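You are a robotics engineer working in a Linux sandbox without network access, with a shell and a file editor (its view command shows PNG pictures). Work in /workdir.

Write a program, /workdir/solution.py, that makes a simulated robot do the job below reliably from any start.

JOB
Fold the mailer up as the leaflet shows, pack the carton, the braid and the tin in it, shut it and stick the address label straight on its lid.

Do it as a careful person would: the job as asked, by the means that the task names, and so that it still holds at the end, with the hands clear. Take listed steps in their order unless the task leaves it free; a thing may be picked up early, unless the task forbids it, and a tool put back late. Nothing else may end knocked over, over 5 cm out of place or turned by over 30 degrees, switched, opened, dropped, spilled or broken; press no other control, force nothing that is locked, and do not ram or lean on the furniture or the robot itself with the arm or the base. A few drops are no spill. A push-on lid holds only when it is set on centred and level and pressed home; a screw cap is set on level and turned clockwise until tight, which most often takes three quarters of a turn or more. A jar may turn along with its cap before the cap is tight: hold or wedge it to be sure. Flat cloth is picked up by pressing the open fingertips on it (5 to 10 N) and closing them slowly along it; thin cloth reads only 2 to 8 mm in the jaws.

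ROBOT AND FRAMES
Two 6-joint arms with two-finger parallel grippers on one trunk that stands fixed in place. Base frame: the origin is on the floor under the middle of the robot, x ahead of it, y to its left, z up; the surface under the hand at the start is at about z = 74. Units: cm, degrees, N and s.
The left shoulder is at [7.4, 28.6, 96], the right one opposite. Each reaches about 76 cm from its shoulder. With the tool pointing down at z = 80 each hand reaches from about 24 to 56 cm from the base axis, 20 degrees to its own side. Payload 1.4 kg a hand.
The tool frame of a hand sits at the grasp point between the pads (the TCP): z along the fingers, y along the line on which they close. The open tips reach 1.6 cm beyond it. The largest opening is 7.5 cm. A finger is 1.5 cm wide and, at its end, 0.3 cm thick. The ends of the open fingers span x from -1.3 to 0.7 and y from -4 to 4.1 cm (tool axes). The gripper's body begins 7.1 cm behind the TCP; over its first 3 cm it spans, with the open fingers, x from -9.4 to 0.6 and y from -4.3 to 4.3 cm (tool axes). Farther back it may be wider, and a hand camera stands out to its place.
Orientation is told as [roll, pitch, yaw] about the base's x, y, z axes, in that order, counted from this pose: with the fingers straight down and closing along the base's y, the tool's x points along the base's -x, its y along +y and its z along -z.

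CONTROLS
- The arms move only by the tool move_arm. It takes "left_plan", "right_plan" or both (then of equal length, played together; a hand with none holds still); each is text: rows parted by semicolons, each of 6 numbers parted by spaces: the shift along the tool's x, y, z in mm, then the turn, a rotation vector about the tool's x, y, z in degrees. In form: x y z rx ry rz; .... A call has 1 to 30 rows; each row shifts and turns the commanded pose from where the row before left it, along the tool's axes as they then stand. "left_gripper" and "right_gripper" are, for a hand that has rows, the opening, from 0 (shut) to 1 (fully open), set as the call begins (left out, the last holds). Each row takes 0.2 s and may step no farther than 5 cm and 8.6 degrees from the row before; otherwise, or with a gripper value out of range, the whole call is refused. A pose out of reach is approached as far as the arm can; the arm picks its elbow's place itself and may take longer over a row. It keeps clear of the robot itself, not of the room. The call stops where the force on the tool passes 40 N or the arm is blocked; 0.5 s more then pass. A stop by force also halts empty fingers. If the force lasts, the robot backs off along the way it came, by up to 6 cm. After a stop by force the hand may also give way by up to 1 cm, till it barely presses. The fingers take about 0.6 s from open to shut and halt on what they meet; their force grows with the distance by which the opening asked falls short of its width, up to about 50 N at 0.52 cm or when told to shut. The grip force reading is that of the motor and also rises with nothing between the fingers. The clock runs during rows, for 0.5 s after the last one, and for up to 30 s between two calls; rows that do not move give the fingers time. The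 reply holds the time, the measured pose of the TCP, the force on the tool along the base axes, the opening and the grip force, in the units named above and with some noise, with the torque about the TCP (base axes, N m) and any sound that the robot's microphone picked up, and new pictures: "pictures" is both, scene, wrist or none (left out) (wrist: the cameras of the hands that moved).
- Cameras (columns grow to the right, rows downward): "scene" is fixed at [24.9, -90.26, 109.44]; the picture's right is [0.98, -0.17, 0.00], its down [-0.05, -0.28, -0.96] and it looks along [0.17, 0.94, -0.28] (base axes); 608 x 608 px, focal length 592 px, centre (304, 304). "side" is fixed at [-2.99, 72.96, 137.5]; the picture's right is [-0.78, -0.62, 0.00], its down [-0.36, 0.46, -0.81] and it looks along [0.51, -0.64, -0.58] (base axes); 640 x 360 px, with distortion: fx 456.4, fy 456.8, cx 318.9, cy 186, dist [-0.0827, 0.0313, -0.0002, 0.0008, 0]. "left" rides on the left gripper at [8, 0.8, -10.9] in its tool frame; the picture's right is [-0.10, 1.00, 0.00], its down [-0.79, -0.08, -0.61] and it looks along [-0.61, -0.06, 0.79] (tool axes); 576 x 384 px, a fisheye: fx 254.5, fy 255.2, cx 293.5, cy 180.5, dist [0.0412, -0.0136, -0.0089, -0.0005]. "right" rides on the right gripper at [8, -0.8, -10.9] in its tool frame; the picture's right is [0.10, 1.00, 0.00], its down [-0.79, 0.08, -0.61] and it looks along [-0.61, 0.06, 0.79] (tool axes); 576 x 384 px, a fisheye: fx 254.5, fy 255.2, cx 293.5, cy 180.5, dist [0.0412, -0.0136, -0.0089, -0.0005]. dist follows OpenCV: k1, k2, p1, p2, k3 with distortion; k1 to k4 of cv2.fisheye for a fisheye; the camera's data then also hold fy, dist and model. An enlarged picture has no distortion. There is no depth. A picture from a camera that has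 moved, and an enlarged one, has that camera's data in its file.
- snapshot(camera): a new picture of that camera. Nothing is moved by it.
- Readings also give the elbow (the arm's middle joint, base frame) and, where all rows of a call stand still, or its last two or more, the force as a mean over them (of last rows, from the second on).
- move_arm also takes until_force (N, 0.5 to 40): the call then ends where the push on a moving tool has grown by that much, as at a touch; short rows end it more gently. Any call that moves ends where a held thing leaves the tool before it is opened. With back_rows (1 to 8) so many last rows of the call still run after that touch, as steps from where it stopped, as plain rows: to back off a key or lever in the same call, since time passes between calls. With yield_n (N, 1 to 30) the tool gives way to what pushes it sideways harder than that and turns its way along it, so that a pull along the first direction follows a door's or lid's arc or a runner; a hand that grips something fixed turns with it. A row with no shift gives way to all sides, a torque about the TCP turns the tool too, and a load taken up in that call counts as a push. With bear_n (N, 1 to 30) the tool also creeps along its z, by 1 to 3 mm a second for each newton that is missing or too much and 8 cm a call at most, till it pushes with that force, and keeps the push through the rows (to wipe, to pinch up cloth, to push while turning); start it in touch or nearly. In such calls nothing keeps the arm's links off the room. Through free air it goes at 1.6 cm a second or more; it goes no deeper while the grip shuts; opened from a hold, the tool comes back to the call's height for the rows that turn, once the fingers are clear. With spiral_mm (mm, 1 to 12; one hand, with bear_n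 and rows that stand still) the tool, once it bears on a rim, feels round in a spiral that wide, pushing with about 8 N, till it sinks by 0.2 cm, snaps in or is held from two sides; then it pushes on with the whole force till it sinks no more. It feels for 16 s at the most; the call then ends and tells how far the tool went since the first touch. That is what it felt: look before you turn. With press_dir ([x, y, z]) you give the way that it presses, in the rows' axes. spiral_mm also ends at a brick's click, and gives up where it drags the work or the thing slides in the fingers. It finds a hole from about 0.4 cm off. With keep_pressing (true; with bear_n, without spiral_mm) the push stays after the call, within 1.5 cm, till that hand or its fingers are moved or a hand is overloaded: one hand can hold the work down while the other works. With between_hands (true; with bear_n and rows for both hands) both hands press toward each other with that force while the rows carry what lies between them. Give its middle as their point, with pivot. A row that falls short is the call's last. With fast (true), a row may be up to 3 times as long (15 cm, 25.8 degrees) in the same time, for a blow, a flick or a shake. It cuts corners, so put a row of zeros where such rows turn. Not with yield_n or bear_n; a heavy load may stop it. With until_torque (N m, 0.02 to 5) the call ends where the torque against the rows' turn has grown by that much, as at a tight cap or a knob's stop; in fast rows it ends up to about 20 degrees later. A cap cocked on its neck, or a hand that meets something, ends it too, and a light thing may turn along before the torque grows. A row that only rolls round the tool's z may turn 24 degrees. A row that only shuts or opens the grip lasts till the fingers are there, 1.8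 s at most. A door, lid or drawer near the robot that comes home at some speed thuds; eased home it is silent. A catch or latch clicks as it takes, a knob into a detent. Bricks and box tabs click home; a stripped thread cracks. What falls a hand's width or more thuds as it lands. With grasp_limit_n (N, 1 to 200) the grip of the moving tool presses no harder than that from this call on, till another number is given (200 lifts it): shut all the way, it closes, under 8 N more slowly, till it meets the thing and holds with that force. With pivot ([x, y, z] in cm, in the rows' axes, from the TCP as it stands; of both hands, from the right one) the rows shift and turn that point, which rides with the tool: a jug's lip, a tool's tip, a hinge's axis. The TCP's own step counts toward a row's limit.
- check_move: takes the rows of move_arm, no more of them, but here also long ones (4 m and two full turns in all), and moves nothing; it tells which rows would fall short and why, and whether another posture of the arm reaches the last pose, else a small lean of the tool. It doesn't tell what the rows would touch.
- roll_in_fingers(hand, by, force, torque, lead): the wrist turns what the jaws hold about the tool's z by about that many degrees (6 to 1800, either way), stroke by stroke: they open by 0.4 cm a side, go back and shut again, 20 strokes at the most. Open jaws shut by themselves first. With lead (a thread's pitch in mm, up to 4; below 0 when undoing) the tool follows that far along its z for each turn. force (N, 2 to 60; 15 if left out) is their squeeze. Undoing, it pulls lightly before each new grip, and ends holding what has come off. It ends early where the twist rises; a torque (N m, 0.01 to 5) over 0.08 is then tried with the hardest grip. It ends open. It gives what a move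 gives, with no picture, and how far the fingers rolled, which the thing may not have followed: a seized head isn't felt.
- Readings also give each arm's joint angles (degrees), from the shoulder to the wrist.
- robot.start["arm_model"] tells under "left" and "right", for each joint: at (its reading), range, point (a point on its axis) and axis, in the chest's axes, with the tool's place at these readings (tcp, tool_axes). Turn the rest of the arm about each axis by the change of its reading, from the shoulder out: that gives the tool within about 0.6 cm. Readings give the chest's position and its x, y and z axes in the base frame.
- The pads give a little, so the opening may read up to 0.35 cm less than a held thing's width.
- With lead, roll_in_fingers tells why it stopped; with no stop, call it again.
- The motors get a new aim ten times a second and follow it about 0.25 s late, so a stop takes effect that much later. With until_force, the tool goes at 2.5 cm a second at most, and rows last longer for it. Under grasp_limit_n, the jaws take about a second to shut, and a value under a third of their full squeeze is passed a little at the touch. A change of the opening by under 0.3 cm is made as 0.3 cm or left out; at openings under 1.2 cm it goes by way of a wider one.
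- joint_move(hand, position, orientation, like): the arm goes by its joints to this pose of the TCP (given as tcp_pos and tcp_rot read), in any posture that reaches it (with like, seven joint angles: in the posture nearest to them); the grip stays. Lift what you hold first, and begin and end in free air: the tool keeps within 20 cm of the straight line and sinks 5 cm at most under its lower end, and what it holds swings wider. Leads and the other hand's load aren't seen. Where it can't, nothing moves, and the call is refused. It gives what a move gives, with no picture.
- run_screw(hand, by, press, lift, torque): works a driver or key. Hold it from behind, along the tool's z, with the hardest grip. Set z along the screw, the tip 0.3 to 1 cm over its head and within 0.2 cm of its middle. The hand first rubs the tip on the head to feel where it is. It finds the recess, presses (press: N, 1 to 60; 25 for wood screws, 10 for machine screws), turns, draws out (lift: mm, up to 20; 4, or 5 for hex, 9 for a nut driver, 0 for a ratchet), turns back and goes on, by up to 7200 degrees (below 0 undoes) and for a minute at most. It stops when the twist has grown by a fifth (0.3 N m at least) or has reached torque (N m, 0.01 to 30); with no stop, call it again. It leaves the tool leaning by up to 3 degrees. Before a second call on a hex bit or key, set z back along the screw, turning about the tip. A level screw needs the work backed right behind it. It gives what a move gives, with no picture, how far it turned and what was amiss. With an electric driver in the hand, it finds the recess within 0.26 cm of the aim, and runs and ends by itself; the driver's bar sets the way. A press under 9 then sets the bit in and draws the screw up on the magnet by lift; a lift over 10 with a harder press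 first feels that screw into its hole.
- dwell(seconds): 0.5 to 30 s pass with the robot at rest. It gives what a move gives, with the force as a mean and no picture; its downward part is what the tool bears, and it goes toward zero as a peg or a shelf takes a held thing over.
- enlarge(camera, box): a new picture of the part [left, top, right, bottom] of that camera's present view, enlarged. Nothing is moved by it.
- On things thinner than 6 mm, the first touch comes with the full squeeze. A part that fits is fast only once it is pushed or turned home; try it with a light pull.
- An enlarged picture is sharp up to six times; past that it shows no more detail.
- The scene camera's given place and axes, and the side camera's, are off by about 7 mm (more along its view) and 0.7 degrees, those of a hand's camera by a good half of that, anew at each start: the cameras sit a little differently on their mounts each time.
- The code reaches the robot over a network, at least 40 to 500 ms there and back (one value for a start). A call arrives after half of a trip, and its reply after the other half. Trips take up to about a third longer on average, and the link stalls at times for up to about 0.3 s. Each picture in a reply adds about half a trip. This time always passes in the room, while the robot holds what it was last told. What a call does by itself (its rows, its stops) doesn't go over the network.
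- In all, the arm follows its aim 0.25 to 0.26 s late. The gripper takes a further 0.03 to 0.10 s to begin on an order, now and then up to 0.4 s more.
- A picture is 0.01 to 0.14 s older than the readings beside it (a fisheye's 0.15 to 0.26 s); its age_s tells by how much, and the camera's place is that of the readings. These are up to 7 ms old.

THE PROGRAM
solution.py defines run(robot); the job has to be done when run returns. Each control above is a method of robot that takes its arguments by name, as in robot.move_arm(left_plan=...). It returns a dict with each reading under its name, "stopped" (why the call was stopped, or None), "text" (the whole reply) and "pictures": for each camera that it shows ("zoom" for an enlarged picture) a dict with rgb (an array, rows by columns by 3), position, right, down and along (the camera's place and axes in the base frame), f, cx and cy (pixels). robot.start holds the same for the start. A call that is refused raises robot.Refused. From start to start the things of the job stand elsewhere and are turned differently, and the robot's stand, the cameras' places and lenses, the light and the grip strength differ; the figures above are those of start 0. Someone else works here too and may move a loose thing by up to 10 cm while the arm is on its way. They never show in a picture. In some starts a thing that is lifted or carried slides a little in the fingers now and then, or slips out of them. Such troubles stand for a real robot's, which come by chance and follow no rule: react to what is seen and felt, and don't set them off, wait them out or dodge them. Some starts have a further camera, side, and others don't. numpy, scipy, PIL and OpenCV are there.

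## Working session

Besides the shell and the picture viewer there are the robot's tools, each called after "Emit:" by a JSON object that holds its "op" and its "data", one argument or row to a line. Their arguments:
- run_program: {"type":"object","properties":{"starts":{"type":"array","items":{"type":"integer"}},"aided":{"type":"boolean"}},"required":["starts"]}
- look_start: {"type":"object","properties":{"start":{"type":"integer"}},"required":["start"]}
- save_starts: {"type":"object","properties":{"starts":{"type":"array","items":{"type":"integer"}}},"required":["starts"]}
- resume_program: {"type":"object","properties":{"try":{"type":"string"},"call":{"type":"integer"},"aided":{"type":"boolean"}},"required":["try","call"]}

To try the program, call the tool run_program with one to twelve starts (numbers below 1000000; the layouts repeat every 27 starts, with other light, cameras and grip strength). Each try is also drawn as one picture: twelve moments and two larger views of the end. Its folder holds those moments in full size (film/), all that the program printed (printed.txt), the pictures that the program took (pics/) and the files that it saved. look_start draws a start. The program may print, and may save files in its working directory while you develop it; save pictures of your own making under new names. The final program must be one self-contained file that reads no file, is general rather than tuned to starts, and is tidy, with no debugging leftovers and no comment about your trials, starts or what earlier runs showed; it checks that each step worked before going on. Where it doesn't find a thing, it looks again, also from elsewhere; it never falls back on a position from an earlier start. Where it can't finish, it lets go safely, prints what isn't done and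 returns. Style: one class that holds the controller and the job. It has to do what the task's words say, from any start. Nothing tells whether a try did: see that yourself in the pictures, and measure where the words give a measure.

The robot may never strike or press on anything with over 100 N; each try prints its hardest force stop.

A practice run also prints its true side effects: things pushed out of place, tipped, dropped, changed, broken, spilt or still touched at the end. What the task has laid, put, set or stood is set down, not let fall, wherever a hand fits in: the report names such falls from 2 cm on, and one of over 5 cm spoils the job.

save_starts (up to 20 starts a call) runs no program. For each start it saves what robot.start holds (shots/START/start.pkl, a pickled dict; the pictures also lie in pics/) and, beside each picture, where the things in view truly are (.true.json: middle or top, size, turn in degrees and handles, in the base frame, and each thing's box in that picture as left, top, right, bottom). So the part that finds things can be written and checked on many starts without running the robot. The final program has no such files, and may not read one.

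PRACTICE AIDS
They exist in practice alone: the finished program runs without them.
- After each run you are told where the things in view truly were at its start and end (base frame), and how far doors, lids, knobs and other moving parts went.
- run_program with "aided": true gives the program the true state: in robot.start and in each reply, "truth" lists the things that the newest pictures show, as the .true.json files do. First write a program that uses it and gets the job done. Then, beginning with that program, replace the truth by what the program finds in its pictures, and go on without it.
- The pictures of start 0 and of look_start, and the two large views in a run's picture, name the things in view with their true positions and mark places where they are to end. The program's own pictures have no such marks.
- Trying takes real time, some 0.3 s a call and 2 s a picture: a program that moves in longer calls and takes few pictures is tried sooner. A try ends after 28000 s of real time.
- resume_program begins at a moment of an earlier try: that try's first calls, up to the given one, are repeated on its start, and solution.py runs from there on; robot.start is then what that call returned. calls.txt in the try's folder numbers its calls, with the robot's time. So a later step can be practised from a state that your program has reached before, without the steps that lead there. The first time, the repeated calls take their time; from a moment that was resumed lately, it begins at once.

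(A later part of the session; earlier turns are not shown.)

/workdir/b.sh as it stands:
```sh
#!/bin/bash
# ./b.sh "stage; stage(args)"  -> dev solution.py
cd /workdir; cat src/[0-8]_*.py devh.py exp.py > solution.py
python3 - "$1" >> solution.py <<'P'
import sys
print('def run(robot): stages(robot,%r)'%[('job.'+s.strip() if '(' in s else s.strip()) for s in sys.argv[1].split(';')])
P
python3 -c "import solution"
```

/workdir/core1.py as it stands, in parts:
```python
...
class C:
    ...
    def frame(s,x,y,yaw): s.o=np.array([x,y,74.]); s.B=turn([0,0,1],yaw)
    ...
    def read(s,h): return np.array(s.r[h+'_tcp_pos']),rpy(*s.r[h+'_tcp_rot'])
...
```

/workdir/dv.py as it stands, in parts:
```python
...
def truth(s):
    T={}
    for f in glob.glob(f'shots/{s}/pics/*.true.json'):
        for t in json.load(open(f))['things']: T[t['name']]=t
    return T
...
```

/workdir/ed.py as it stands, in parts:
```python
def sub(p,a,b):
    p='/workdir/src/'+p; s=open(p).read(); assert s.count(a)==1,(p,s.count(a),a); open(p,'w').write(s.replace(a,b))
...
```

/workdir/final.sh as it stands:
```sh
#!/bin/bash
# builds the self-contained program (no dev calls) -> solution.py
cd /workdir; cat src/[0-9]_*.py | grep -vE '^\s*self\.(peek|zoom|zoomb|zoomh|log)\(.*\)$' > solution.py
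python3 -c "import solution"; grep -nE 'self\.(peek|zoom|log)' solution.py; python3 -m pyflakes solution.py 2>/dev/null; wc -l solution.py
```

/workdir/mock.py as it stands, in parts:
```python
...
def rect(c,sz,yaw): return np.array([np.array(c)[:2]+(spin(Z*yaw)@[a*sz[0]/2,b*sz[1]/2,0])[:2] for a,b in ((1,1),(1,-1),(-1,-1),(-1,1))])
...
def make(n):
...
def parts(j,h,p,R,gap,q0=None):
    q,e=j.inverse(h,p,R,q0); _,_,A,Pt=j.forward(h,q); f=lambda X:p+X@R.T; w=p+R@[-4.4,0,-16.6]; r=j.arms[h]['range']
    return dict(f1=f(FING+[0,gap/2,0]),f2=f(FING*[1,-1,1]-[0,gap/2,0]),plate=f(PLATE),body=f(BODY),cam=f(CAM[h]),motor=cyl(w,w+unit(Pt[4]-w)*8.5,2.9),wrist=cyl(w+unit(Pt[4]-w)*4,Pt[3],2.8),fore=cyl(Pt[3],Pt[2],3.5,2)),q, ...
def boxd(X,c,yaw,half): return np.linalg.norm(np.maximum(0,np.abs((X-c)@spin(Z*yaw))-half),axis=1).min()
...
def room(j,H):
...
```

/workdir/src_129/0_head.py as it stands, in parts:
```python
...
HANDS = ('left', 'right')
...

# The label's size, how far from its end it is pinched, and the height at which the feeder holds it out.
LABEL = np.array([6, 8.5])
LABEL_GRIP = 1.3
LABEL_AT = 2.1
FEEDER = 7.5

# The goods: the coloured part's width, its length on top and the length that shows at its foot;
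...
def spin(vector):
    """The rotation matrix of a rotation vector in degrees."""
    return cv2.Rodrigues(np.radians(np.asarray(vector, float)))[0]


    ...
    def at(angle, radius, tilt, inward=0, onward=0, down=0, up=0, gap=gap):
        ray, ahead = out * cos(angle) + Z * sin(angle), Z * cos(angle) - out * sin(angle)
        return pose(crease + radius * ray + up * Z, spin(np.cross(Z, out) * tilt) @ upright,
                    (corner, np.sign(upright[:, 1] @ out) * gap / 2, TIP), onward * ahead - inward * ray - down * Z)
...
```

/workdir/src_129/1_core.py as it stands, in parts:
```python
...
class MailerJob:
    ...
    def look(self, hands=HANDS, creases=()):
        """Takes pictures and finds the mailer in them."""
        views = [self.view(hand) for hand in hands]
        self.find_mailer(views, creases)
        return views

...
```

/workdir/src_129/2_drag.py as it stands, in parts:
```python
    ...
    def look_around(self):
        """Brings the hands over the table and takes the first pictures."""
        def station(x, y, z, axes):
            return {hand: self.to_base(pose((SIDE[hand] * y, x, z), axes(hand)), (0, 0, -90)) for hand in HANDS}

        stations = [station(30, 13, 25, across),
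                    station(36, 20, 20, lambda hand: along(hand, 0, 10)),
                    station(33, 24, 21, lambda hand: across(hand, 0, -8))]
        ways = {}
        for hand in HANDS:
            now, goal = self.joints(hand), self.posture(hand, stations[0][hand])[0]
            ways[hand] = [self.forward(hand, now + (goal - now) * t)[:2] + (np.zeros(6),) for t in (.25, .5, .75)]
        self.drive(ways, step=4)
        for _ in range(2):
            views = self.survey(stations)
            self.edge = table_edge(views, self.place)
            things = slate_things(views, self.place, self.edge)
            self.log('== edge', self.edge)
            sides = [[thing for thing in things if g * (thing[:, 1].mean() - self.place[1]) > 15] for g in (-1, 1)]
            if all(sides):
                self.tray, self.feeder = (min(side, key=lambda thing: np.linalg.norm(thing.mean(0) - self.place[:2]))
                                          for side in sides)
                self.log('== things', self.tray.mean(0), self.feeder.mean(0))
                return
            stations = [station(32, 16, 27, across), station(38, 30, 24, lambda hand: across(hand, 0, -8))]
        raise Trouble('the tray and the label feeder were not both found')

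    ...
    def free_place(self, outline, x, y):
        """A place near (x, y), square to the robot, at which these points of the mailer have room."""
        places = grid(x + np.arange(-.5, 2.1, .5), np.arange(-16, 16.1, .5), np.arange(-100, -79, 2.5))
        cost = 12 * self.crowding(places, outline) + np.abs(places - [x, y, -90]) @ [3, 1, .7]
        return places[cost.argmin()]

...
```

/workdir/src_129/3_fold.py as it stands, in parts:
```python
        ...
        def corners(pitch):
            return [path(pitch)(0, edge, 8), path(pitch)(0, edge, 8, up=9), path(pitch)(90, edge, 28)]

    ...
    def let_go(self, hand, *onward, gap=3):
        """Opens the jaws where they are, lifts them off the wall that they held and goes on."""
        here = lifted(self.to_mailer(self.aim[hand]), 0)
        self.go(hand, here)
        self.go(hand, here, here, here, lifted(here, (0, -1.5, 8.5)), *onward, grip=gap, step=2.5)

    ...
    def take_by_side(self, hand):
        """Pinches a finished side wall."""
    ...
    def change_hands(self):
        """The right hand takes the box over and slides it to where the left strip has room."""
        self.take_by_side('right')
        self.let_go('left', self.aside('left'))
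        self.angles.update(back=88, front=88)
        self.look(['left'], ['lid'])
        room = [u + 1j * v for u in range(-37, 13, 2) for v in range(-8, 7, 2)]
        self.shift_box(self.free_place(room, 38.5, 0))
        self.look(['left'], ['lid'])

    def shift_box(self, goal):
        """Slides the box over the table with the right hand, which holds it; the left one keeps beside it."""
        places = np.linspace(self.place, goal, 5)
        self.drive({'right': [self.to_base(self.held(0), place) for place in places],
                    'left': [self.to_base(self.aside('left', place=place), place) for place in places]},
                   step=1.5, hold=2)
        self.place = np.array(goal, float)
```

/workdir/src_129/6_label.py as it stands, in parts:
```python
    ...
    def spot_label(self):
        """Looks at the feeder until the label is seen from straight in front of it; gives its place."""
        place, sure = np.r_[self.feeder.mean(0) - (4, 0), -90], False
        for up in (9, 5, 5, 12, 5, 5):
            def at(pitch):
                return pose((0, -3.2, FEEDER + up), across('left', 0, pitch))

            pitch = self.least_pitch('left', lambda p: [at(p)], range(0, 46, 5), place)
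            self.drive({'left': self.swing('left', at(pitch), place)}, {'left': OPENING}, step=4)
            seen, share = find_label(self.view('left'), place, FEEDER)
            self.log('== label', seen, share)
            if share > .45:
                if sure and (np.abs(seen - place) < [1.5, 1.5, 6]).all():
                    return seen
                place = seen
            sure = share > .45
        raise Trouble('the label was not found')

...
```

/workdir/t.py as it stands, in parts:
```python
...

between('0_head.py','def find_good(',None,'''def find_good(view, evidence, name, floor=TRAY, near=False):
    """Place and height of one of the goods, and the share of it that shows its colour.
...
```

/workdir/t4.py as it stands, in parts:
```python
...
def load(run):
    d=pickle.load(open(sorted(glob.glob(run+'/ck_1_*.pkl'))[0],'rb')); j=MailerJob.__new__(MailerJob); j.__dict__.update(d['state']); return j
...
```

Emit:
{"op": "resume_program", "data": {
  "try": "130_start1062",
  "call": 183,
  "aided": true
}}

```text
start 1062: the program ran to its end; ended at 325 s after 3 calls; force stops 0; side effects: parcel right side is still touched; parcel right inner is still touched; parcel label is still touched; parcel left inner is still touched; picture: runs/131_start1062/film.png
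truly, at the start (base frame, cm): mailer middle [42.6, -3.6, 74.1], turned -108.0 degrees; carton middle [48.4, -42.0, 75.2], turned 94.0 degrees; mailer inside top [43.0, -3.7, 74.3], turned -108.0 degrees; braid middle [40.2, -42.1, 75.2], turned 87.0 degrees; tin middle [31.9, -42.2, 75.2], turned 99.0 degrees; address label middle [44.7, 29.9, 81.5], turned -89.0 degrees; label feeder middle [48.8, 30.0, 77.7], turned -89.0 degrees; mailer right inner wall middle [36.0, -23.4, 74.1], turned to 0.0 degrees (shut 90.0, open 0.0); mailer right wall top middle [37.3, -19.7, 74.1], turned to 0.0 degrees (shut 90.0, open 0.0); mailer right outer wall middle [38.5, -15.9, 74.1], turned to -0.0 degrees (shut 90.0, open 0.0); mailer right front ear middle [30.9, -11.5, 74.1], turned to -0.0 degrees (shut 90.0, open 0.0); order tray middle [40.2, -42.1, 74.6], turned 91.0 degrees; mailer right back ear middle [47.3, -17.0, 74.1], turned to 0.0 degrees (shut 90.0, open 0.0); mailer left inner wall middle [49.3, 16.2, 74.1], turned to 0.0 degrees (shut 90.0, open 0.0); mailer left front ear middle [38.0, 9.9, 74.1], turned to -0.0 degrees (shut 90.0, open 0.0); mailer front wall middle [34.3, -0.8, 74.1], turned to 0.0 degrees (shut 90.0, open 0.0)
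truly, at the end (base frame, cm): mailer middle [38.8, -0.7, 75.4], turned -86.0 degrees; carton middle [48.4, -42.0, 75.2], turned 94.0 degrees; mailer inside top [39.2, -0.7, 75.5], turned -86.0 degrees; braid middle [40.2, -42.1, 75.2], turned 87.0 degrees; tin middle [31.9, -42.2, 75.2], turned 99.0 degrees; address label middle [44.1, 28.9, 82.6], turned -88.0 degrees; mailer right inner wall middle [39.4, -9.8, 78.1], turned to 92.0 degrees (shut 90.0, open 0.0); mailer right outer wall middle [39.4, -10.4, 77.9], turned to 90.0 degrees (shut 90.0, open 0.0); mailer right front ear middle [36.4, -10.3, 77.8], turned to 89.5 degrees (shut 90.0, open 0.0); mailer right wall top middle [39.3, -10.5, 81.6], turned to 88.5 degrees (shut 90.0, open 0.0); mailer right back ear middle [42.4, -9.9, 78.0], turned to 89.5 degrees (shut 90.0, open 0.0); mailer left inner wall middle [37.4, 19.9, 77.3], turned to -6.1 degrees (shut 90.0, open 0.0); mailer left wall top middle [37.6, 16.1, 77.5], turned to -5.8 degrees (shut 90.0, open 0.0); mailer front wall middle [33.5, -1.5, 78.8], turned to 88.5 degrees (shut 90.0, open 0.0); mailer right lid wing middle [44.9, -12.6, 86.4], turned to 0.3 degrees (shut 90.0, open 0.0); mailer back wall middle [44.0, -0.8, 79.2], turned to 88.0 degrees (shut 90.0, open 0.0)
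truly, parts that move: mailer right inner wall turns from 90 (shut) to 0 (open) degrees: 0 at the start, 0 to 110 on the way, 92 at the end; mailer right wall top turns from 90 (shut) to 0 (open) degrees: 0 at the start, 0 to 98.8 on the way, 88.5 at the end; mailer right outer wall turns from 90 (shut) to 0 (open) degrees: -0 at the start, -0 to 90.4 on the way, 90 at the end; mailer right front ear turns from 90 (shut) to 0 (open) degrees: -0 at the start, -27.9 to 172 on the way, 89.5 at the end; mailer right back ear turns from 90 (shut) to 0 (open) degrees: 0 at the start, 0 to 172 on the way, 89.5 at the end; mailer left inner wall turns from 90 (shut) to 0 (open) degrees: 0 at the start, -6.1 to 0 on the way, -6.1 at the end; mailer left front ear turns from 90 (shut) to 0 (open) degrees: -0 at the start, -27.9 to 172 on the way, 93.4 at the end; mailer front wall turns from 90 (shut) to 0 (open) degrees: 0 at the start, 0 to 147.1 on the way, 88.5 at the end
```

```bash
cd /workdir && ./final.sh; d=$(ls -d runs/* | tail -1); cat $d/log.txt; ls $d/pics
```

```text
1900 solution.py
t: 324.5
left_tcp_pos: [39.18, 23.99, 77.19]
left_tcp_rot: [-48.2, -25.6, 23.5]
left_force: [-15.6, 15.2, 11.6]
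left_torque: [0.73, -1.42, 1.5]
left_finger_gap: 0.0
left_grasp_force: 45.4
left_joint angles: [-10.4, 30.1, 0.0, 144.5, -31.4, 48.6, 15.8]
left_elbow: [20.99, 32.69, 118.8]
right_tcp_pos: [38.45, -9.43, 78.84]
right_tcp_rot: [11.3, -34.6, -2.4]
right_force: [1.7, -1.2, 5.3]
right_torque: [-0.02, 0.32, -0.02]
right_finger_gap: 0.86
right_grasp_force: 59.8
right_joint angles: [33.3, 22.1, 0.0, 132.9, -10.0, 99.6, 29.2]
right_elbow: [15.99, -23.49, 120.5]
left joints allow a turn about the tool's z of: [140.0, -100.0]
chest position: [-0.06, 0.0, 95.99]
chest axes: [[1.0, 0.0, 0.0008], [0.0, 1.0, -0.0001], [-0.0008, 0.0001, 1.0]]
scene {'name': 'mailer', 'centre': [38.8, -0.7, 75.4], 'size': [18.6, 10.3, 0.3], 'yaw': -86.0, 'tilt': 7}
scene {'name': 'address label', 'centre': [44.0, 28.9, 82.7], 'size': [6.0, 8.5, 0.0], 'yaw': -88.0, 'tilt': 49}
scene {'name': 'mailer left inner wall', 'centre': [37.4, 20.0, 77.3], 'now': -5.8}
side {'name': 'mailer', 'centre': [38.8, -0.7, 75.4], 'size': [18.6, 10.3, 0.3], 'yaw': -86.0, 'tilt': 7}
side {'name': 'address label', 'centre': [44.1, 28.9, 82.6], 'size': [6.0, 8.5, 0.0], 'yaw': -88.0, 'tilt': 49}
side {'name': 'mailer left inner wall', 'centre': [37.4, 19.9, 77.3], 'now': -5.9}
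219_scene.json
219_scene.png
220_side.json
220_side.png
221_zoom.json
221_zoom.png
```

View /workdir/runs/131_start1062/pics/221_zoom.png

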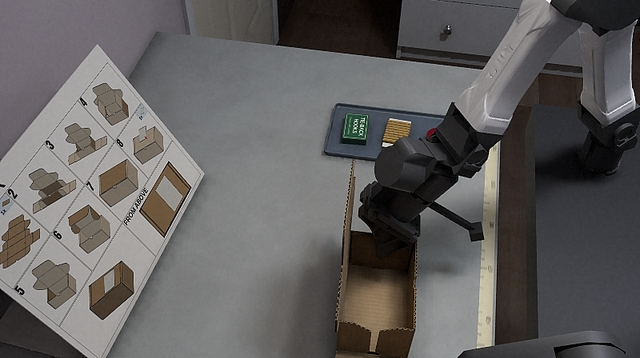

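```bash
cd /workdir; ./final.sh; cmp solution.py runs/130_start1062/solution.py && echo same; sed -n '/def roomy_place/,/def move_box/p;/def move_box/,/^    def [a-z_]*(self.*$/p' src/4_pack.py | head -70
```

```text
1900 solution.py
same
    def roomy_place(self, outline, poses, enough):
        """A place nearby that keeps an outline clear and leaves enough leeway in the poses, and its cost."""
        places = np.r_[[self.place], grid(np.arange(36, 47, 1.5), np.arange(-14, 13, 2), np.arange(-112, -83, 4))]
        costs = 2 * self.crowding(places, outline) + np.abs(places - self.place) @ [.03, .03, .015] + .3
        costs[0] -= .3
        best, poses = (np.inf, None), list(poses)
        for k in np.argsort(costs):
            lack = 0
            for n, (hand, target) in enumerate(poses):
                if costs[k] + lack >= best[0]:
                    poses.insert(0, poses.pop(max(0, n - 1)))
                    break
                lack = max(lack, enough - self.leeway(hand, [target], places[k]))
            best = min(best, (costs[k] + lack, k), key=lambda choice: choice[0])
        return places[best[1]], best[0]

    def move_box(self, outline, poses):
    def move_box(self, outline, poses):
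        """Slides the open box to where an outline is clear and the hands have room for the poses, and lets go of it."""
        goal = self.roomy_place(outline, poses, 4)[0]
        self.log('== box', goal)
        if self.holding or (goal != self.place).any():
            if not self.holding:
                self.take_by_side('right')
            self.go('left', self.aside('left'), grip=OPENING)
            self.shift_box(goal)
            self.go('left', self.aside('left', 27, -5))
            self.let_go('right', self.aside('right'))
            self.holding = None
            self.look(HANDS, ['lid'])

    def room_from_box(self, target):
```

```bash
cd /workdir && export OMP_NUM_THREADS=1 OPENBLAS_NUM_THREADS=1; ./b.sh "$(cat stages1.txt)"; cat > fh.py <<'EOF'
from mock import *
import glob,re
seen={}
for f in sorted(glob.glob('runs/*/ck_0_*.pkl')):
    run=f.split('/')[1]
    if int(run[:3])<85: continue
    n=int(run.split('start')[1]); d=pickle.load(open(f,'rb'))['state']; seen.setdefault(n%27,[]).append((n,d['feeder'],d['tray']))
pickle.dump(seen,open('hulls.pkl','wb'))
im=np.full((4*210,7*210,3),255,np.uint8)
for L in range(27):
    l=truth(L)['address label']; c=np.array(l['centre']); F=rect(c+spin(Z*l['yaw'])@[0,4.05,0],(12,11.8),l['yaw']); Lb=rect(c,(6,8.5),l['yaw']); m=F.mean(0)
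    pr=lambda X:np.int32(np.c_[-(X[:,1]-m[1]),-(X[:,0]-m[0])]*7+[105+210*(L%7),105+210*(L//7)])
    cv2.polylines(im,[pr(F)],True,(0,0,0),2); cv2.polylines(im,[pr(Lb)],True,(0,0,255),2)
    for n,h,_ in seen.get(L,[]): cv2.polylines(im,[pr(h)],True,(255,80,0),1)
    cv2.putText(im,f'{L} {m[0]:.0f},{m[1]:.0f}',(5+210*(L%7),15+210*(L//7)),0,.5,(0,0,0),1)
cv2.imwrite('v/m.png',im); print({k:len(v) for k,v in sorted(seen.items())}); print(make(4).arms['left']['range'])
EOF
python3 fh.py; ./final.sh
```

```text
{0: 1, 1: 1, 2: 2, 4: 5, 5: 2, 6: 4, 7: 3, 8: 1, 9: 3, 10: 2, 11: 4, 12: 2, 13: 3, 14: 4, 15: 5, 16: 2, 17: 2, 18: 5, 19: 4, 20: 2, 21: 2, 22: 4, 23: 1, 24: 2, 25: 3, 26: 2}
[[-148.  173.]
 [ -88.  118.]
 [   2.  175.]
 [ -88.   88.]
 [   2.  178.]
 [-118.  118.]]
1900 solution.py
```

View /workdir/v/m.png

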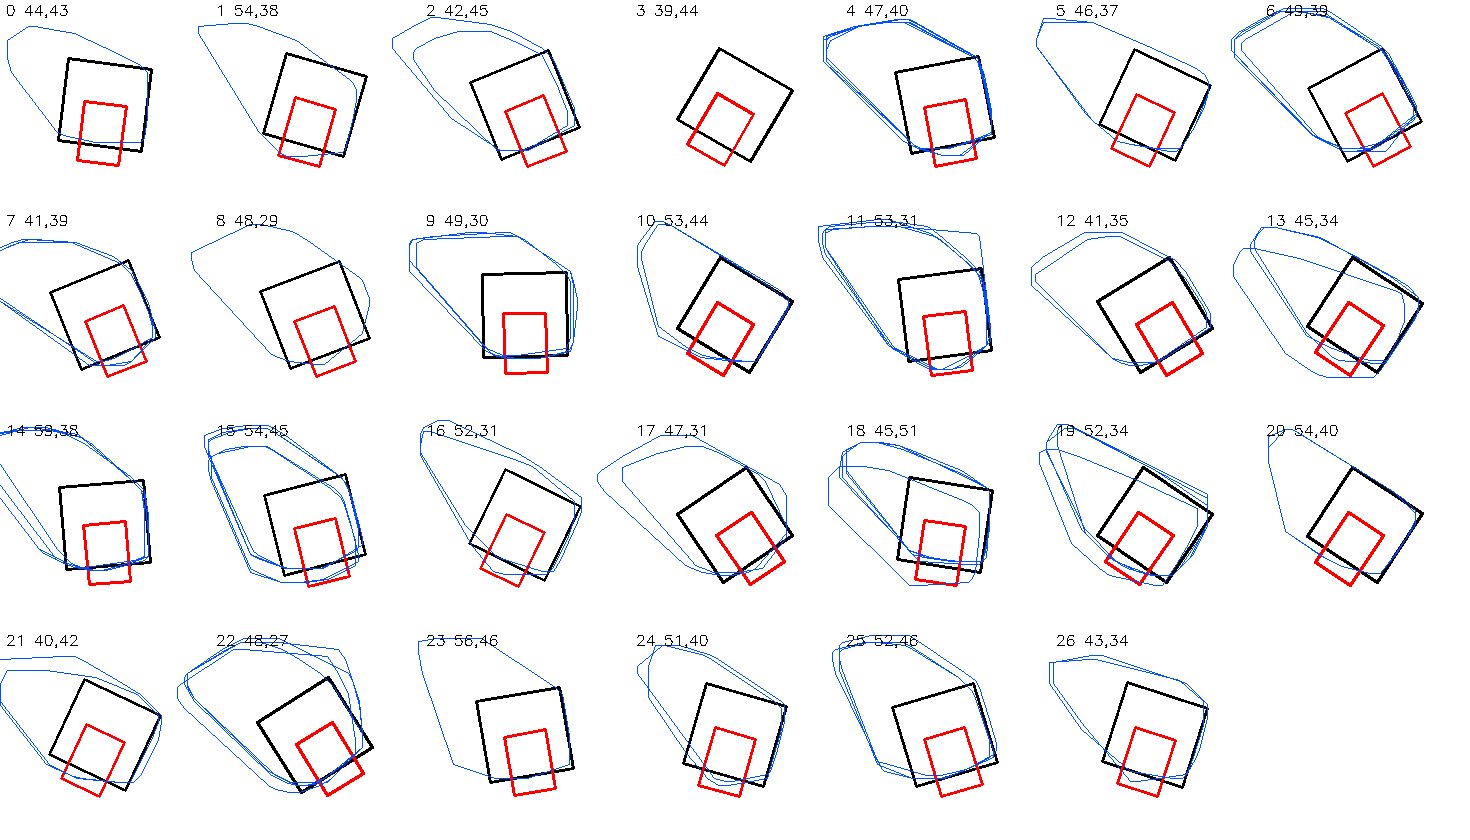

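```bash
cd /workdir && export OMP_NUM_THREADS=1 OPENBLAS_NUM_THREADS=1; ./b.sh "$(cat stages1.txt)"; cat > fa.py <<'EOF'
"""audit: true clearance of the left hand from feeder+label when planning with really found outlines"""
from mock import *
seen=pickle.load(open('hulls.pkl','rb'))
names=[x.strip() for x in open('stages1.txt').read().split(';')][1:]
lim=float(sys.argv[2]) if len(sys.argv)>2 else 2.5
if len(sys.argv)>3: names=names[:int(sys.argv[3])]
for n in eval(sys.argv[1]):
    j=make(n); l=j.T['address label']; B=spin(Z*l['yaw']); (tc,tsz,ta)=cv2.minAreaRect(np.float32(j.tray))
    if n in seen: _,j.feeder,j.tray=max(seen[n],key=lambda s:s[1][:,0].min())
    o=f'{n}'
    for name in names:
        try: exec('j.'+name+('' if '(' in name else '()'))
        except Exception as e: o+=f' [{name}] {e!r}'; break
        if name in('square_up','change_hands'): o+=' (%.1f %.1f %.0f)'%tuple(j.place)
        qs={h:None for h in HANDS}; w={}
        for (P,gap,place,A,ci) in j.robot.trace:
            if 'pick_label' in ci: continue
            for h in HANDS:
                m=len(P[h])
                for k in sorted(set(list(range(1,m,2))+[m-1])) if m>1 else []:
                    if np.linalg.norm(P[h][k][0][:2]-(l['centre'][:2] if h=='left' else tc))>30: continue
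                    X,qs[h],mg=parts(j,h,*P[h][k],gap[h],qs[h])
                    for pn,Y in X.items():
                        if h=='left': w['F']=min(w.get('F',(9,)),(min(boxd(Y,l['centre']+B@[0,4.05,-3.75],l['yaw'],[6,5.9,3.75]),boxd(Y,l['centre'],l['yaw'],[3,4.25,0])),pn,ci))
                        elif 'pick_good' not in ci and name!='pack': w['T']=min(w.get('T',(9,)),(boxd(Y,[*tc,75],ta,[tsz[0]/2,tsz[1]/2,1])+1,pn,ci))
        j.robot.trace=[]
        for k,v in w.items():
            if v[0]<lim: o+=f' {k}:{v[0]:.1f}({v[1]}@{v[2]})'
    print(o,flush=True)
EOF
time python3 fa.py "range(27)"; ./final.sh
```

```text
0 (39.1 5.4 -94) (38.5 -2.5 -90)
1 (38.6 0.4 -86) (38.5 0.0 -90)
2 (38.7 10.9 -94) F:0.1(cam@fold_front_ear:1248) (38.5 -0.5 -90) F:1.0(plate@roll_side:1344)
3 (39.4 1.1 -86) T:1.8(f2@roll_side:1344) (38.5 -3.0 -90) F:2.4(plate@roll_side:1344)
4 (38.6 3.6 -86) T:1.8(f2@roll_side:1344) (38.5 0.0 -82) F:1.3(plate@roll_side:1344)
5 (38.6 2.1 -87) T:1.6(f2@roll_side:1344) (38.5 -9.0 -90)
6 (39.4 3.1 -86) T:1.5(f2@roll_side:1344) (38.5 -0.5 -85) F:1.2(plate@roll_side:1344) F:2.2(cam@shut_lid:1719)
7 (39.4 1.4 -94) F:1.1(cam@fold_front_ear:1248) T:1.8(f2@roll_side:1344) (38.5 -7.0 -90) F:1.9(plate@roll_side:1344)
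8 (38.6 -4.4 -86) (38.0 0.0 -80)
9 (38.6 -1.6 -86) (38.5 0.0 -82) F:2.1(plate@roll_side:1344)
10 (38.6 9.6 -94) (38.5 0.0 -90)
11 (38.6 0.4 -86) (38.5 0.0 -88)
12 (39.4 0.4 -94) F:0.0(cam@fold_front_ear:1248) (38.5 -12.0 -90) F:2.4(plate@roll_side:1344)
13 (38.6 -0.4 -86) (38.5 -13.0 -90)
14 (38.6 0.6 -91) (38.5 0.0 -90) F:1.3(cam@crease_wing:1666)
15 (38.6 3.1 -94) T:1.7(f2@roll_side:1344) (38.5 0.0 -90)
16 (38.6 -2.1 -94) (38.5 -1.5 -88) F:1.6(plate@roll_side:1345)
17 (38.6 -0.6 -94) F:1.3(cam@fold_front_ear:1248) (38.0 0.0 -80) F:2.4(f1@roll_side:1344)
18 (38.6 9.1 -94) T:1.7(f2@roll_side:1344) (38.5 0.0 -90)
19 (38.6 0.4 -86) (38.5 0.0 -88) F:2.2(plate@roll_side:1344)
20 (38.6 -0.4 -94) T:2.3(f2@roll_side:1344) (38.5 0.0 -90)
21 (38.6 6.8 -86) T:1.6(f2@roll_side:1344) (38.5 -5.5 -90)
22 (38.6 -4.6 -86) (38.0 -0.5 -80) F:1.9(cam@shut_lid:1719)
23 (38.6 11.4 -86) (38.5 0.0 -90)
24 (38.6 2.6 -94) T:2.3(f2@roll_side:1344) (38.5 -1.0 -88) F:1.9(plate@roll_side:1344)
25 (38.6 11.6 -94) (38.5 0.0 -90)
26 (39.4 0.4 -94) F:0.5(cam@fold_front_ear:1253) (38.5 -12.0 -90)
1900 solution.py
real	3m24.591s
user	3m23.606s
sys	0m0.739s
```

```bash
cd /workdir && sed -n 64,141p src/3_fold.py; ./b.sh "$(cat stages1.txt)"; for n in 1248 1253 1344 1666 1719; do sed -n ${n}p solution.py; done; sed -n '/def crease_wing(/,/def crease_wings/p;/def shut_lid/,$p' src/5_lid.py; grep -n "self.feeder" src/*.py; ./final.sh
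```

```text
    def park(self, hand, axes, u=18, v=-3, z=14):
        self.go(hand, pose((SIDE[hand] * u, v, z), axes))

    def fold_front_wall(self):
        """Gets under the front wall and folds it well over toward the base, where it is kept for a while."""
        edge, gap = LID - WALL, 4.5
        first, at = (arc((u, -WALL, 0), -V, along('right', 30), gap, .7) for u in (3, 6))
        self.drive({'right': self.swing('right', pose((18, -3, 14), across('right', 10)))})
        self.park('right', along('right'), v=-9)
        if self.angles.get('front', 0) < 25:
            self.pin('left', 1.5, 0, 30)
            self.bite('right', first, edge, gap, 15)
            self.unpin(3)
        else:
            self.go('right', at(15, edge + 1.2, 20, up=8), grip=gap)
        self.pin('left', -4, 2.5, 15, above=3)
        self.work('right', at(12, edge + 1.2, 20), at(6.5, edge + .7, 20), at(6.5, edge - .4, 20),
                  *[at(a, edge - .9, 20, onward=4) for a in (14, 22, 35, 50, 70, 85, 100)],
                  *[at(a, edge - 1.2, 20 + (a - 100) / 4, onward=push) for a, push in ((115, 4), (130, 6), (145, 10))],
                  step=1, hold=1)
        self.robot.dwell(seconds=20)
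        self.peek('right')
        self.work('right', *[at(a, edge - 1, 20 + max(0, a - 100) / 4) for a in range(130, 54, -15)],
                  at(55, edge + 2.5, 10, up=4), step=2)
        self.unpin()

    def stand_front_wall(self):
        """Creases the front wall so that it springs back to stand nearly upright."""
        for _ in range(8):
            self.keep_square()
            with self.warily():
                self.fold_front_wall()
            if self.measure(HANDS, 'front', range(0, 91, 5)) > 60:
                self.park('left', across('left', 15))
                self.park('left', along('left', 22), 14, -8)
                return
        raise Trouble('the front wall would not fold')

    def on_front_wall(self, hand, u, z, push=(0, 0, 0)):
        """The pose in which the jaws straddle the front wall and hold it nearly upright."""
        turn = spin(U * 3)
        return pose(turn @ (SIDE[hand] * u, 0, z) - WALL * V, turn @ along(hand, 40), (-.6, 0, TIP), push)

    def fold_front_ear(self, hand):
        """Sweeps a front ear inward and pinches it flat while the other hand holds the wall; tells if it was caught."""
        g, holder, gap, radius, turn = SIDE[hand], OTHER[hand], 4.8, 3.3, spin(U * 3)

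        def at(angle, up=0):
            return pose(turn @ (g * (EAR + radius * cos(angle)), radius * sin(angle), 3) + (0, -WALL, up),
                        turn @ along(hand, np.interp(angle, (-35, 60), (22, 40))), (-.6, -g * gap / 2, TIP))

        hold, pinch = self.on_front_wall(holder, 3, 4.5), self.on_front_wall(hand, 5.8, 3)
        self.move({holder: [self.on_front_wall(holder, 3, 11)], hand: [lifted(at(-35, 8), -2 * V)]},
                  {holder: 4, hand: gap})
        self.go(holder, hold)
        self.go(holder, hold, grip=0, hold=4, grasp_limit_n=40)
        self.move({holder: [self.on_front_wall(holder, 3, 4.5, -7 * Z)], hand: [lifted(at(-35), -2 * V)]}, step=1.5)
        self.go(hand, *[at(a) for a in range(-30, 136, 15)], step=1)
        self.go(hand, pinch, grip=0, hold=4, step=.5, grasp_limit_n=25)
        self.listen(self.robot.dwell(seconds=1.5))
        caught = self.gap(hand) > .37
        self.log('== pinch', self.gap(hand))
        self.go(hand, pinch, *[at(a) for a in range(135, 59, -15)], at(60, 8), grip=gap, step=1.5)
        self.go(holder, hold)
        self.go(holder, hold, hold, hold, self.on_front_wall(holder, 3, 11), grip=3)
        return caught

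    def crease_front_ear(self, hand):
        """Creases a front ear so that it springs back square to the front wall."""
        name = f'{hand} front ear'
        for _ in range(3):
            with self.warily():
                if self.fold_front_ear(hand):
                    self.angles[name] = 94
            self.look(HANDS, ['front', name])
            if self.angles[name] > 60:
                return
        raise Trouble(f'the {name} would not fold')
        self.go(hand, *[at(a) for a in range(-30, 136, 15)], step=1)
        self.go(hand, pinch, *[at(a) for a in range(135, 59, -15)], at(60, 8), grip=gap, step=1.5)
        self.go(hand, self.on_side(hand, 26, 2.6, 45), self.on_side(hand, 22.4, 2.6, 45), step=1.5)
            self.go(hand, *[self.by_wing(hand, a) for a in range(-25, 136, 16)], step=1)
        self.go('left', pinch, pinch, lifted(pinch, -5 * U), grip=2.2, step=1)
    def crease_wing(self, hand):
        """Sweeps a wing inward and pinches it flat on the lid."""
        for _ in range(3):
            self.go(hand, self.by_wing(hand, -25, 0, 4.3), self.by_wing(hand, -25), grip=5.5, step=2)
            self.go(hand, *[self.by_wing(hand, a) for a in range(-25, 136, 16)], step=1)
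            self.go(hand, self.pinch_lid(hand), grip=0, hold=4, step=.5, grasp_limit_n=200)
            self.peek(hand)
            if self.gap(hand) > .37:
                return
            self.go(hand, *[self.pinch_lid(hand)] * 3, self.pinch_lid(hand, 2, 1.5), self.pinch_lid(hand, 4, 4.5),
                    grip=5.5)
        raise Trouble(f'the {hand} wing would not fold')

    def crease_wings(self):
    def shut_lid(self):
        """The right hand takes the lid over from the left one and presses it home."""
        self.go('right', self.on_top(60, 0, 2))
        self.go('right', self.on_top(60), self.on_top(62, 3), step=.7)
        pinch = lifted(self.to_mailer(self.aim['left']), 0)
        self.go('left', pinch, pinch, lifted(pinch, -5 * U), grip=2.2, step=1)
        self.go('left', lifted(pinch, (-6, 0, 5)), self.hover('left', (-15, -3, 16), along('left', 25)))
        self.angles.update({'tuck': 88, 'left wing': 100, 'right wing': 100})
        for force in (20, 25, 30):
            self.go('right', *[self.on_top(a, 3) for a in range(66, 85, 6)], step=.5)
            self.press('right', lambda up, push: self.on_top(91, push, up), force)
            clear = lifted(self.on_top(50, 0, 3), (5, 0, 3))
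            self.go('right', self.on_top(90), self.on_top(70, 0, 1), self.on_top(50, 0, 3), clear)
            self.go('right', self.hover('right', (12, -3, 16), along('right', 15)), grip=OPENING)
            self.angles['lid'] = 91
            lid = likeliest(self.look(), self.place, self.angles, 'lid', range(55, 92, 4))
            self.log('== lid', lid)
            if lid > 80:
                return
            self.go('right', clear, self.on_top(50, 0, 1), grip=0)
        raise Trouble('the lid would not stay shut')
src/1_core.py:34:        self.tray = self.feeder = self.working_place = None
src/1_core.py:116:            if self.feeder is not None:
src/1_core.py:117:                outside = [-cv2.pointPolygonTest(np.float32(self.feeder), (x, y), True) for x, y, _ in centres]
src/2_drag.py:24:                self.tray, self.feeder = (min(side, key=lambda thing: np.linalg.norm(thing.mean(0) - self.place[:2]))
src/2_drag.py:26:                self.log('== things', self.tray.mean(0), self.feeder.mean(0))
src/2_drag.py:36:        for thing, room in ((self.tray, 1), (self.feeder, 2)):
src/6_label.py:6:        place, sure = np.r_[self.feeder.mean(0) - (4, 0), -90], False
1900 solution.py
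```

```bash
cd /workdir && export OMP_NUM_THREADS=1 OPENBLAS_NUM_THREADS=1; sed -n '/^def rectangle/,/^def best_place/p' src/0_head.py; python3 - <<'EOF'
from ed import *
sub('0_head.py', '''# The label's size, how far from its end it is pinched, and the height at which the feeder holds it out.
LABEL = np.array([6, 8.5])
LABEL_GRIP = 1.3
LABEL_AT = 2.1
FEEDER = 7.5
''', '''# The label's size, how far from its end it is pinched and its place on the lid; the height at which
# the feeder holds it out, by how much, and the feeder's corners (u + iv) in the label's frame.
LABEL = np.array([6, 8.5])
LABEL_GRIP = 1.3
LABEL_AT = 2.1
FEEDER, OVERHANG = 7.5, 2.5
FEEDER_CORNERS = np.array([-6 - 1.85j, 6 - 1.85j, 6 + 9.95j, -6 + 9.95j])
''')
sub('2_drag.py', '''                self.tray, self.feeder = (min(side, key=lambda thing: np.linalg.norm(thing.mean(0) - self.place[:2]))
                                          for side in sides)
''', '''                self.tray, feeder = (min(side, key=lambda thing: np.linalg.norm(thing.mean(0) - self.place[:2]))
                                     for side in sides)
                self.feeder = cv2.convexHull(np.float32([*feeder, *feeder - (OVERHANG, 0)]))[:, 0]
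''')
sub('2_drag.py', '''        """Brings the hands over the table and takes the first pictures."""''', '''        """Brings the hands over the table and finds the blank, the tray and the feeder with its label's free end."""''')
sub('6_label.py', 'self.feeder.mean(0) - (4, 0)', 'self.feeder.mean(0) - (3, 0)')
sub('6_label.py', '''                    return seen
''', '''                    corners = seen[:2] @ [1, 1j] + np.exp(1j * np.radians(seen[2])) * FEEDER_CORNERS
                    self.feeder = np.c_[corners.real, corners.imag]
                    return seen
''')
sub('3_fold.py', 'np.interp(angle, (-35, 60), (22, 40))', 'np.interp(angle, (-35, 60, 135), (22, 24, 40))')
sub('3_fold.py', '*[at(a) for a in range(135, 59, -15)], at(60, 8), grip=gap', '*[at(a) for a in range(135, 44, -15)], at(45, 8), grip=gap')
EOF
awk 'length>120' src/*.py; grep -n "LABEL_GRIP" src/*.py; sed -i "s/    if n in seen: _,j.feeder,j.tray=max(seen\[n\],key=lambda s:s\[1\]\[:,0\].min())/&\n    j.feeder=cv2.convexHull(np.float32([*j.feeder,*j.feeder-(OVERHANG,0)]))[:,0]/" fa.py; ./b.sh "$(cat stages1.txt)"; time python3 fa.py "range(27)" 3; ./final.sh
```

```text
def rectangle(size):
    return np.array([(-1, -1), (1, -1), (1, 1), (-1, 1)]) * size[:2] / 2


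def best_place(evidence, origin, step, size, yaws, border=.8):
src/0_head.py:52:LABEL_GRIP = 1.3
src/0_head.py:512:    points = rim(rectangle(LABEL) + (0, LABEL[1] / 2 - LABEL_GRIP), .3)
0 (39.1 5.4 -94) (38.5 -2.5 -90) F:2.6(plate@roll_side:1347)
1 (38.6 0.4 -86) (38.0 0.0 -88)
2 (38.7 10.9 -94) F:1.9(cam@fold_front_ear:1256) T:2.7(f2@roll_side:1347) (38.5 -0.5 -90) F:1.0(plate@roll_side:1347)
3 (39.4 1.1 -86) T:1.8(f2@roll_side:1347) (38.5 -3.0 -90) F:2.4(plate@roll_side:1347)
4 (38.6 3.6 -86) T:1.8(f2@roll_side:1347) (38.5 -5.5 -90) F:2.1(plate@roll_side:1347)
5 (38.6 2.1 -87) T:1.6(f2@roll_side:1347) (38.5 -10.0 -90)
6 (39.4 3.1 -86) T:1.5(f2@roll_side:1347) (38.5 -7.0 -90)
7 (39.4 1.4 -94) T:1.8(f2@roll_side:1347) (38.5 -7.0 -90) F:1.9(plate@roll_side:1347)
8 (38.6 -4.9 -86) (38.5 -12.0 -80)
9 (38.6 -2.6 -86) (38.0 -1.5 -80)
10 (38.6 9.6 -94) (38.5 0.0 -90)
11 (38.6 0.4 -86) (38.5 0.0 -82)
12 (39.4 0.4 -94) F:2.2(cam@fold_front_ear:1256) (38.5 -12.0 -90) F:2.4(plate@roll_side:1347)
13 (38.6 -0.9 -86) (38.5 -13.0 -90)
14 (38.6 0.6 -91) (38.5 0.0 -90)
15 (38.6 3.1 -94) T:1.7(f2@roll_side:1347) (38.5 0.0 -90) F:3.0(cam@crease_wing:1669)
16 (38.6 -2.1 -94) (38.0 0.0 -82)
17 (38.6 -2.1 -94) (38.5 -15.0 -90) F:2.6(plate@roll_side:1347)
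18 (38.6 9.1 -94) T:1.7(f2@roll_side:1347) (38.5 0.0 -90)
19 (38.6 0.4 -86) (38.5 0.0 -82)
20 (38.6 -0.4 -94) T:2.3(f2@roll_side:1347) (38.5 0.0 -88)
21 (38.6 6.8 -86) T:1.6(f2@roll_side:1347) (38.5 -5.5 -90) F:2.6(plate@roll_side:1347)
22 (38.6 -5.6 -86) (38.5 -13.5 -80)
23 (38.6 11.4 -86) (38.5 0.0 -90)
24 (38.6 2.6 -94) T:2.3(f2@roll_side:1347) (38.5 0.0 -82)
25 (38.6 11.6 -94) T:2.7(f2@roll_side:1347) (38.5 0.0 -90)
26 (39.4 0.4 -94) (38.5 -12.0 -90)
1905 solution.py
real	3m5.919s
user	3m5.047s
sys	0m0.820s
```

```bash
cd /workdir && export OMP_NUM_THREADS=1 OPENBLAS_NUM_THREADS=1; python3 - <<'EOF'
from ed import *
sub('3_fold.py', '''        room = [u + 1j * v for u in range(-37, 13, 2) for v in range(-8, 7, 2)]
        self.shift_box(self.free_place(room, 38.5, 0))
        self.look(['left'], ['lid'])
''', '''        room = [u + 1j * v for u in range(-39, 13, 2) for v in range(-8, 7, 2)]
        self.shift_box(self.free_place(room, 38.5, 0))
        self.let_go('right')
        self.look(['left'], ['lid'])
        self.take_by_side('right')
''')
sub('3_fold.py', '''"""The right hand takes the box over and slides it to where the left strip has room."""''', '''"""The right hand slides the box to where the left strip has room, lets it settle and holds it there."""''')
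EOF
awk 'length>120' src/*.py; ./b.sh "$(cat stages1.txt)"; time python3 fa.py "range(27)" 2.5 12; cat >> hh2.py <<'EOF'
EOF
sed -i 's/^    j=make(n)$/    j=make(n); seen=pickle.load(open("hulls.pkl","rb"))\n    if n in seen: _,j.feeder,j.tray=max(seen[n],key=lambda s:s[1][:,0].min())\n    j.feeder=cv2.convexHull(np.float32([*j.feeder,*j.feeder-(OVERHANG,0)]))[:,0]/' hh2.py; python3 hh2.py "[8,9,13,17,22,24]" 12; ./final.sh
```

```text
0 (39.1 5.4 -94) (38.5 -4.5 -90)
1 (38.6 0.4 -86) (38.5 0.0 -85)
2 (38.7 10.9 -94) F:1.9(cam@fold_front_ear:1256) (38.5 -2.5 -90)
3 (39.4 1.1 -86) T:1.8(f2@roll_side:1347) (38.5 -5.0 -90)
4 (38.6 3.6 -86) T:1.8(f2@roll_side:1347) (38.5 -7.5 -90)
5 (38.6 2.1 -87) T:1.6(f2@roll_side:1347) (38.5 -11.0 -85)
6 (39.4 3.1 -86) T:1.5(f2@roll_side:1347) (38.5 0.0 -80)
7 (39.4 1.4 -94) T:1.8(f2@roll_side:1347) (38.5 -9.0 -90)
8 (38.6 -4.9 -86) (38.5 -14.0 -80)
9 (38.6 -2.6 -86) (38.0 -1.5 -80)
10 (38.6 9.6 -94) (38.5 -0.5 -90)
11 (38.6 0.4 -86) (38.5 0.0 -82)
12 (39.4 0.4 -94) F:2.2(cam@fold_front_ear:1256) (38.5 -14.0 -90)
13 (38.6 -0.9 -86) (38.5 -15.0 -90)
14 (38.6 0.6 -91) (38.5 0.0 -90)
15 (38.6 3.1 -94) T:1.7(f2@roll_side:1347) (38.5 0.0 -90)
16 (38.6 -2.1 -94) (38.0 0.0 -82)
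17 (38.6 -2.1 -94) (38.5 -15.0 -82)
18 (38.6 9.1 -94) T:1.7(f2@roll_side:1347) (38.5 0.0 -90)
19 (38.6 0.4 -86) (38.5 0.0 -82)
20 (38.6 -0.4 -94) T:2.3(f2@roll_side:1347) (38.0 0.0 -88)
21 (38.6 6.8 -86) T:1.6(f2@roll_side:1347) (38.5 -7.0 -90) T:2.0(f2@take_by_side:1438) T:2.5(f2@roll_side:1348) T:2.5(f2@pinch_side:1361)
22 (38.6 -5.6 -86) (38.5 -15.0 -80)
23 (38.6 11.4 -86) (38.5 0.0 -90)
24 (38.6 2.6 -94) T:2.3(f2@roll_side:1347) (38.5 0.0 -82)
25 (38.6 11.6 -94) (38.5 0.0 -90)
26 (39.4 0.4 -94) (38.5 -14.0 -90)
('square_up', 'square_up:1113') (np.float64(2.6), 'motor-motor', 17)
('stand_front_wall', 'bite:1150') (np.float64(2.9), 'cam-f2', 24)
('stand_front_wall', 'bite:1151') (np.float64(1.5), 'plate-f2', 24)
('stand_front_wall', 'bite:1152') (np.float64(-0.2), 'plate-f1', 17)
('stand_front_wall', 'bite:1156') (np.float64(1.2), 'plate-f2', 24)
('stand_front_wall', 'warily:862') (np.float64(1.1), 'cam-f2', 8)
('stand_front_wall', 'park:1195') (np.float64(2.8), 'cam-f2', 8)
("lock_side('right')", 'press_side:1394') (np.float64(1.1), 'motor-plate', 8)
("lock_side('right')", 'press_side:1395') (np.float64(1.2), 'motor-plate', 8)
("lock_side('right')", 'press_side:1396') (np.float64(0.9), 'motor-plate', 8)
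("lock_side('left')", 'press_side:1394') (np.float64(2.5), 'plate-motor', 24)
("lock_side('left')", 'press_side:1395') (np.float64(1.2), 'motor-motor', 9)
("lock_side('left')", 'press_side:1396') (np.float64(1.2), 'motor-motor', 9)
("lock_side('right')", 'pinch_side:1362') (np.float64(2.5), 'motor-motor', 24)
('change_hands', 'let_go:1327') (np.float64(2.8), 'motor-motor', 17)
('change_hands', 'let_go:1328') (np.float64(2.8), 'motor-motor', 17)
("lock_side('left')", 'pinch_side:1362') (np.float64(2.2), 'motor-motor', 24)
("lock_side('left')", 'pinch_side:1364') (np.float64(2.5), 'motor-motor', 24)
("lock_side('left')", 'pinch_side:1365') (np.float64(2.8), 'motor-motor', 24)
("lock_side('left')", 'let_go:1327') (np.float64(2.8), 'motor-motor', 24)
("lock_side('left')", 'let_go:1328') (np.float64(2.8), 'motor-motor', 24)
("lock_side('right')", 'pinch_side:1364') (np.float64(2.7), 'motor-motor', 24)
1907 solution.py
real	1m28.499s
user	1m27.704s
sys	0m0.768s
```

```bash
cd /workdir && rm -rf src_132 && cp -r src src_132 && ./b.sh "$(cat stages1.txt)"
```

```text
(no output)
```

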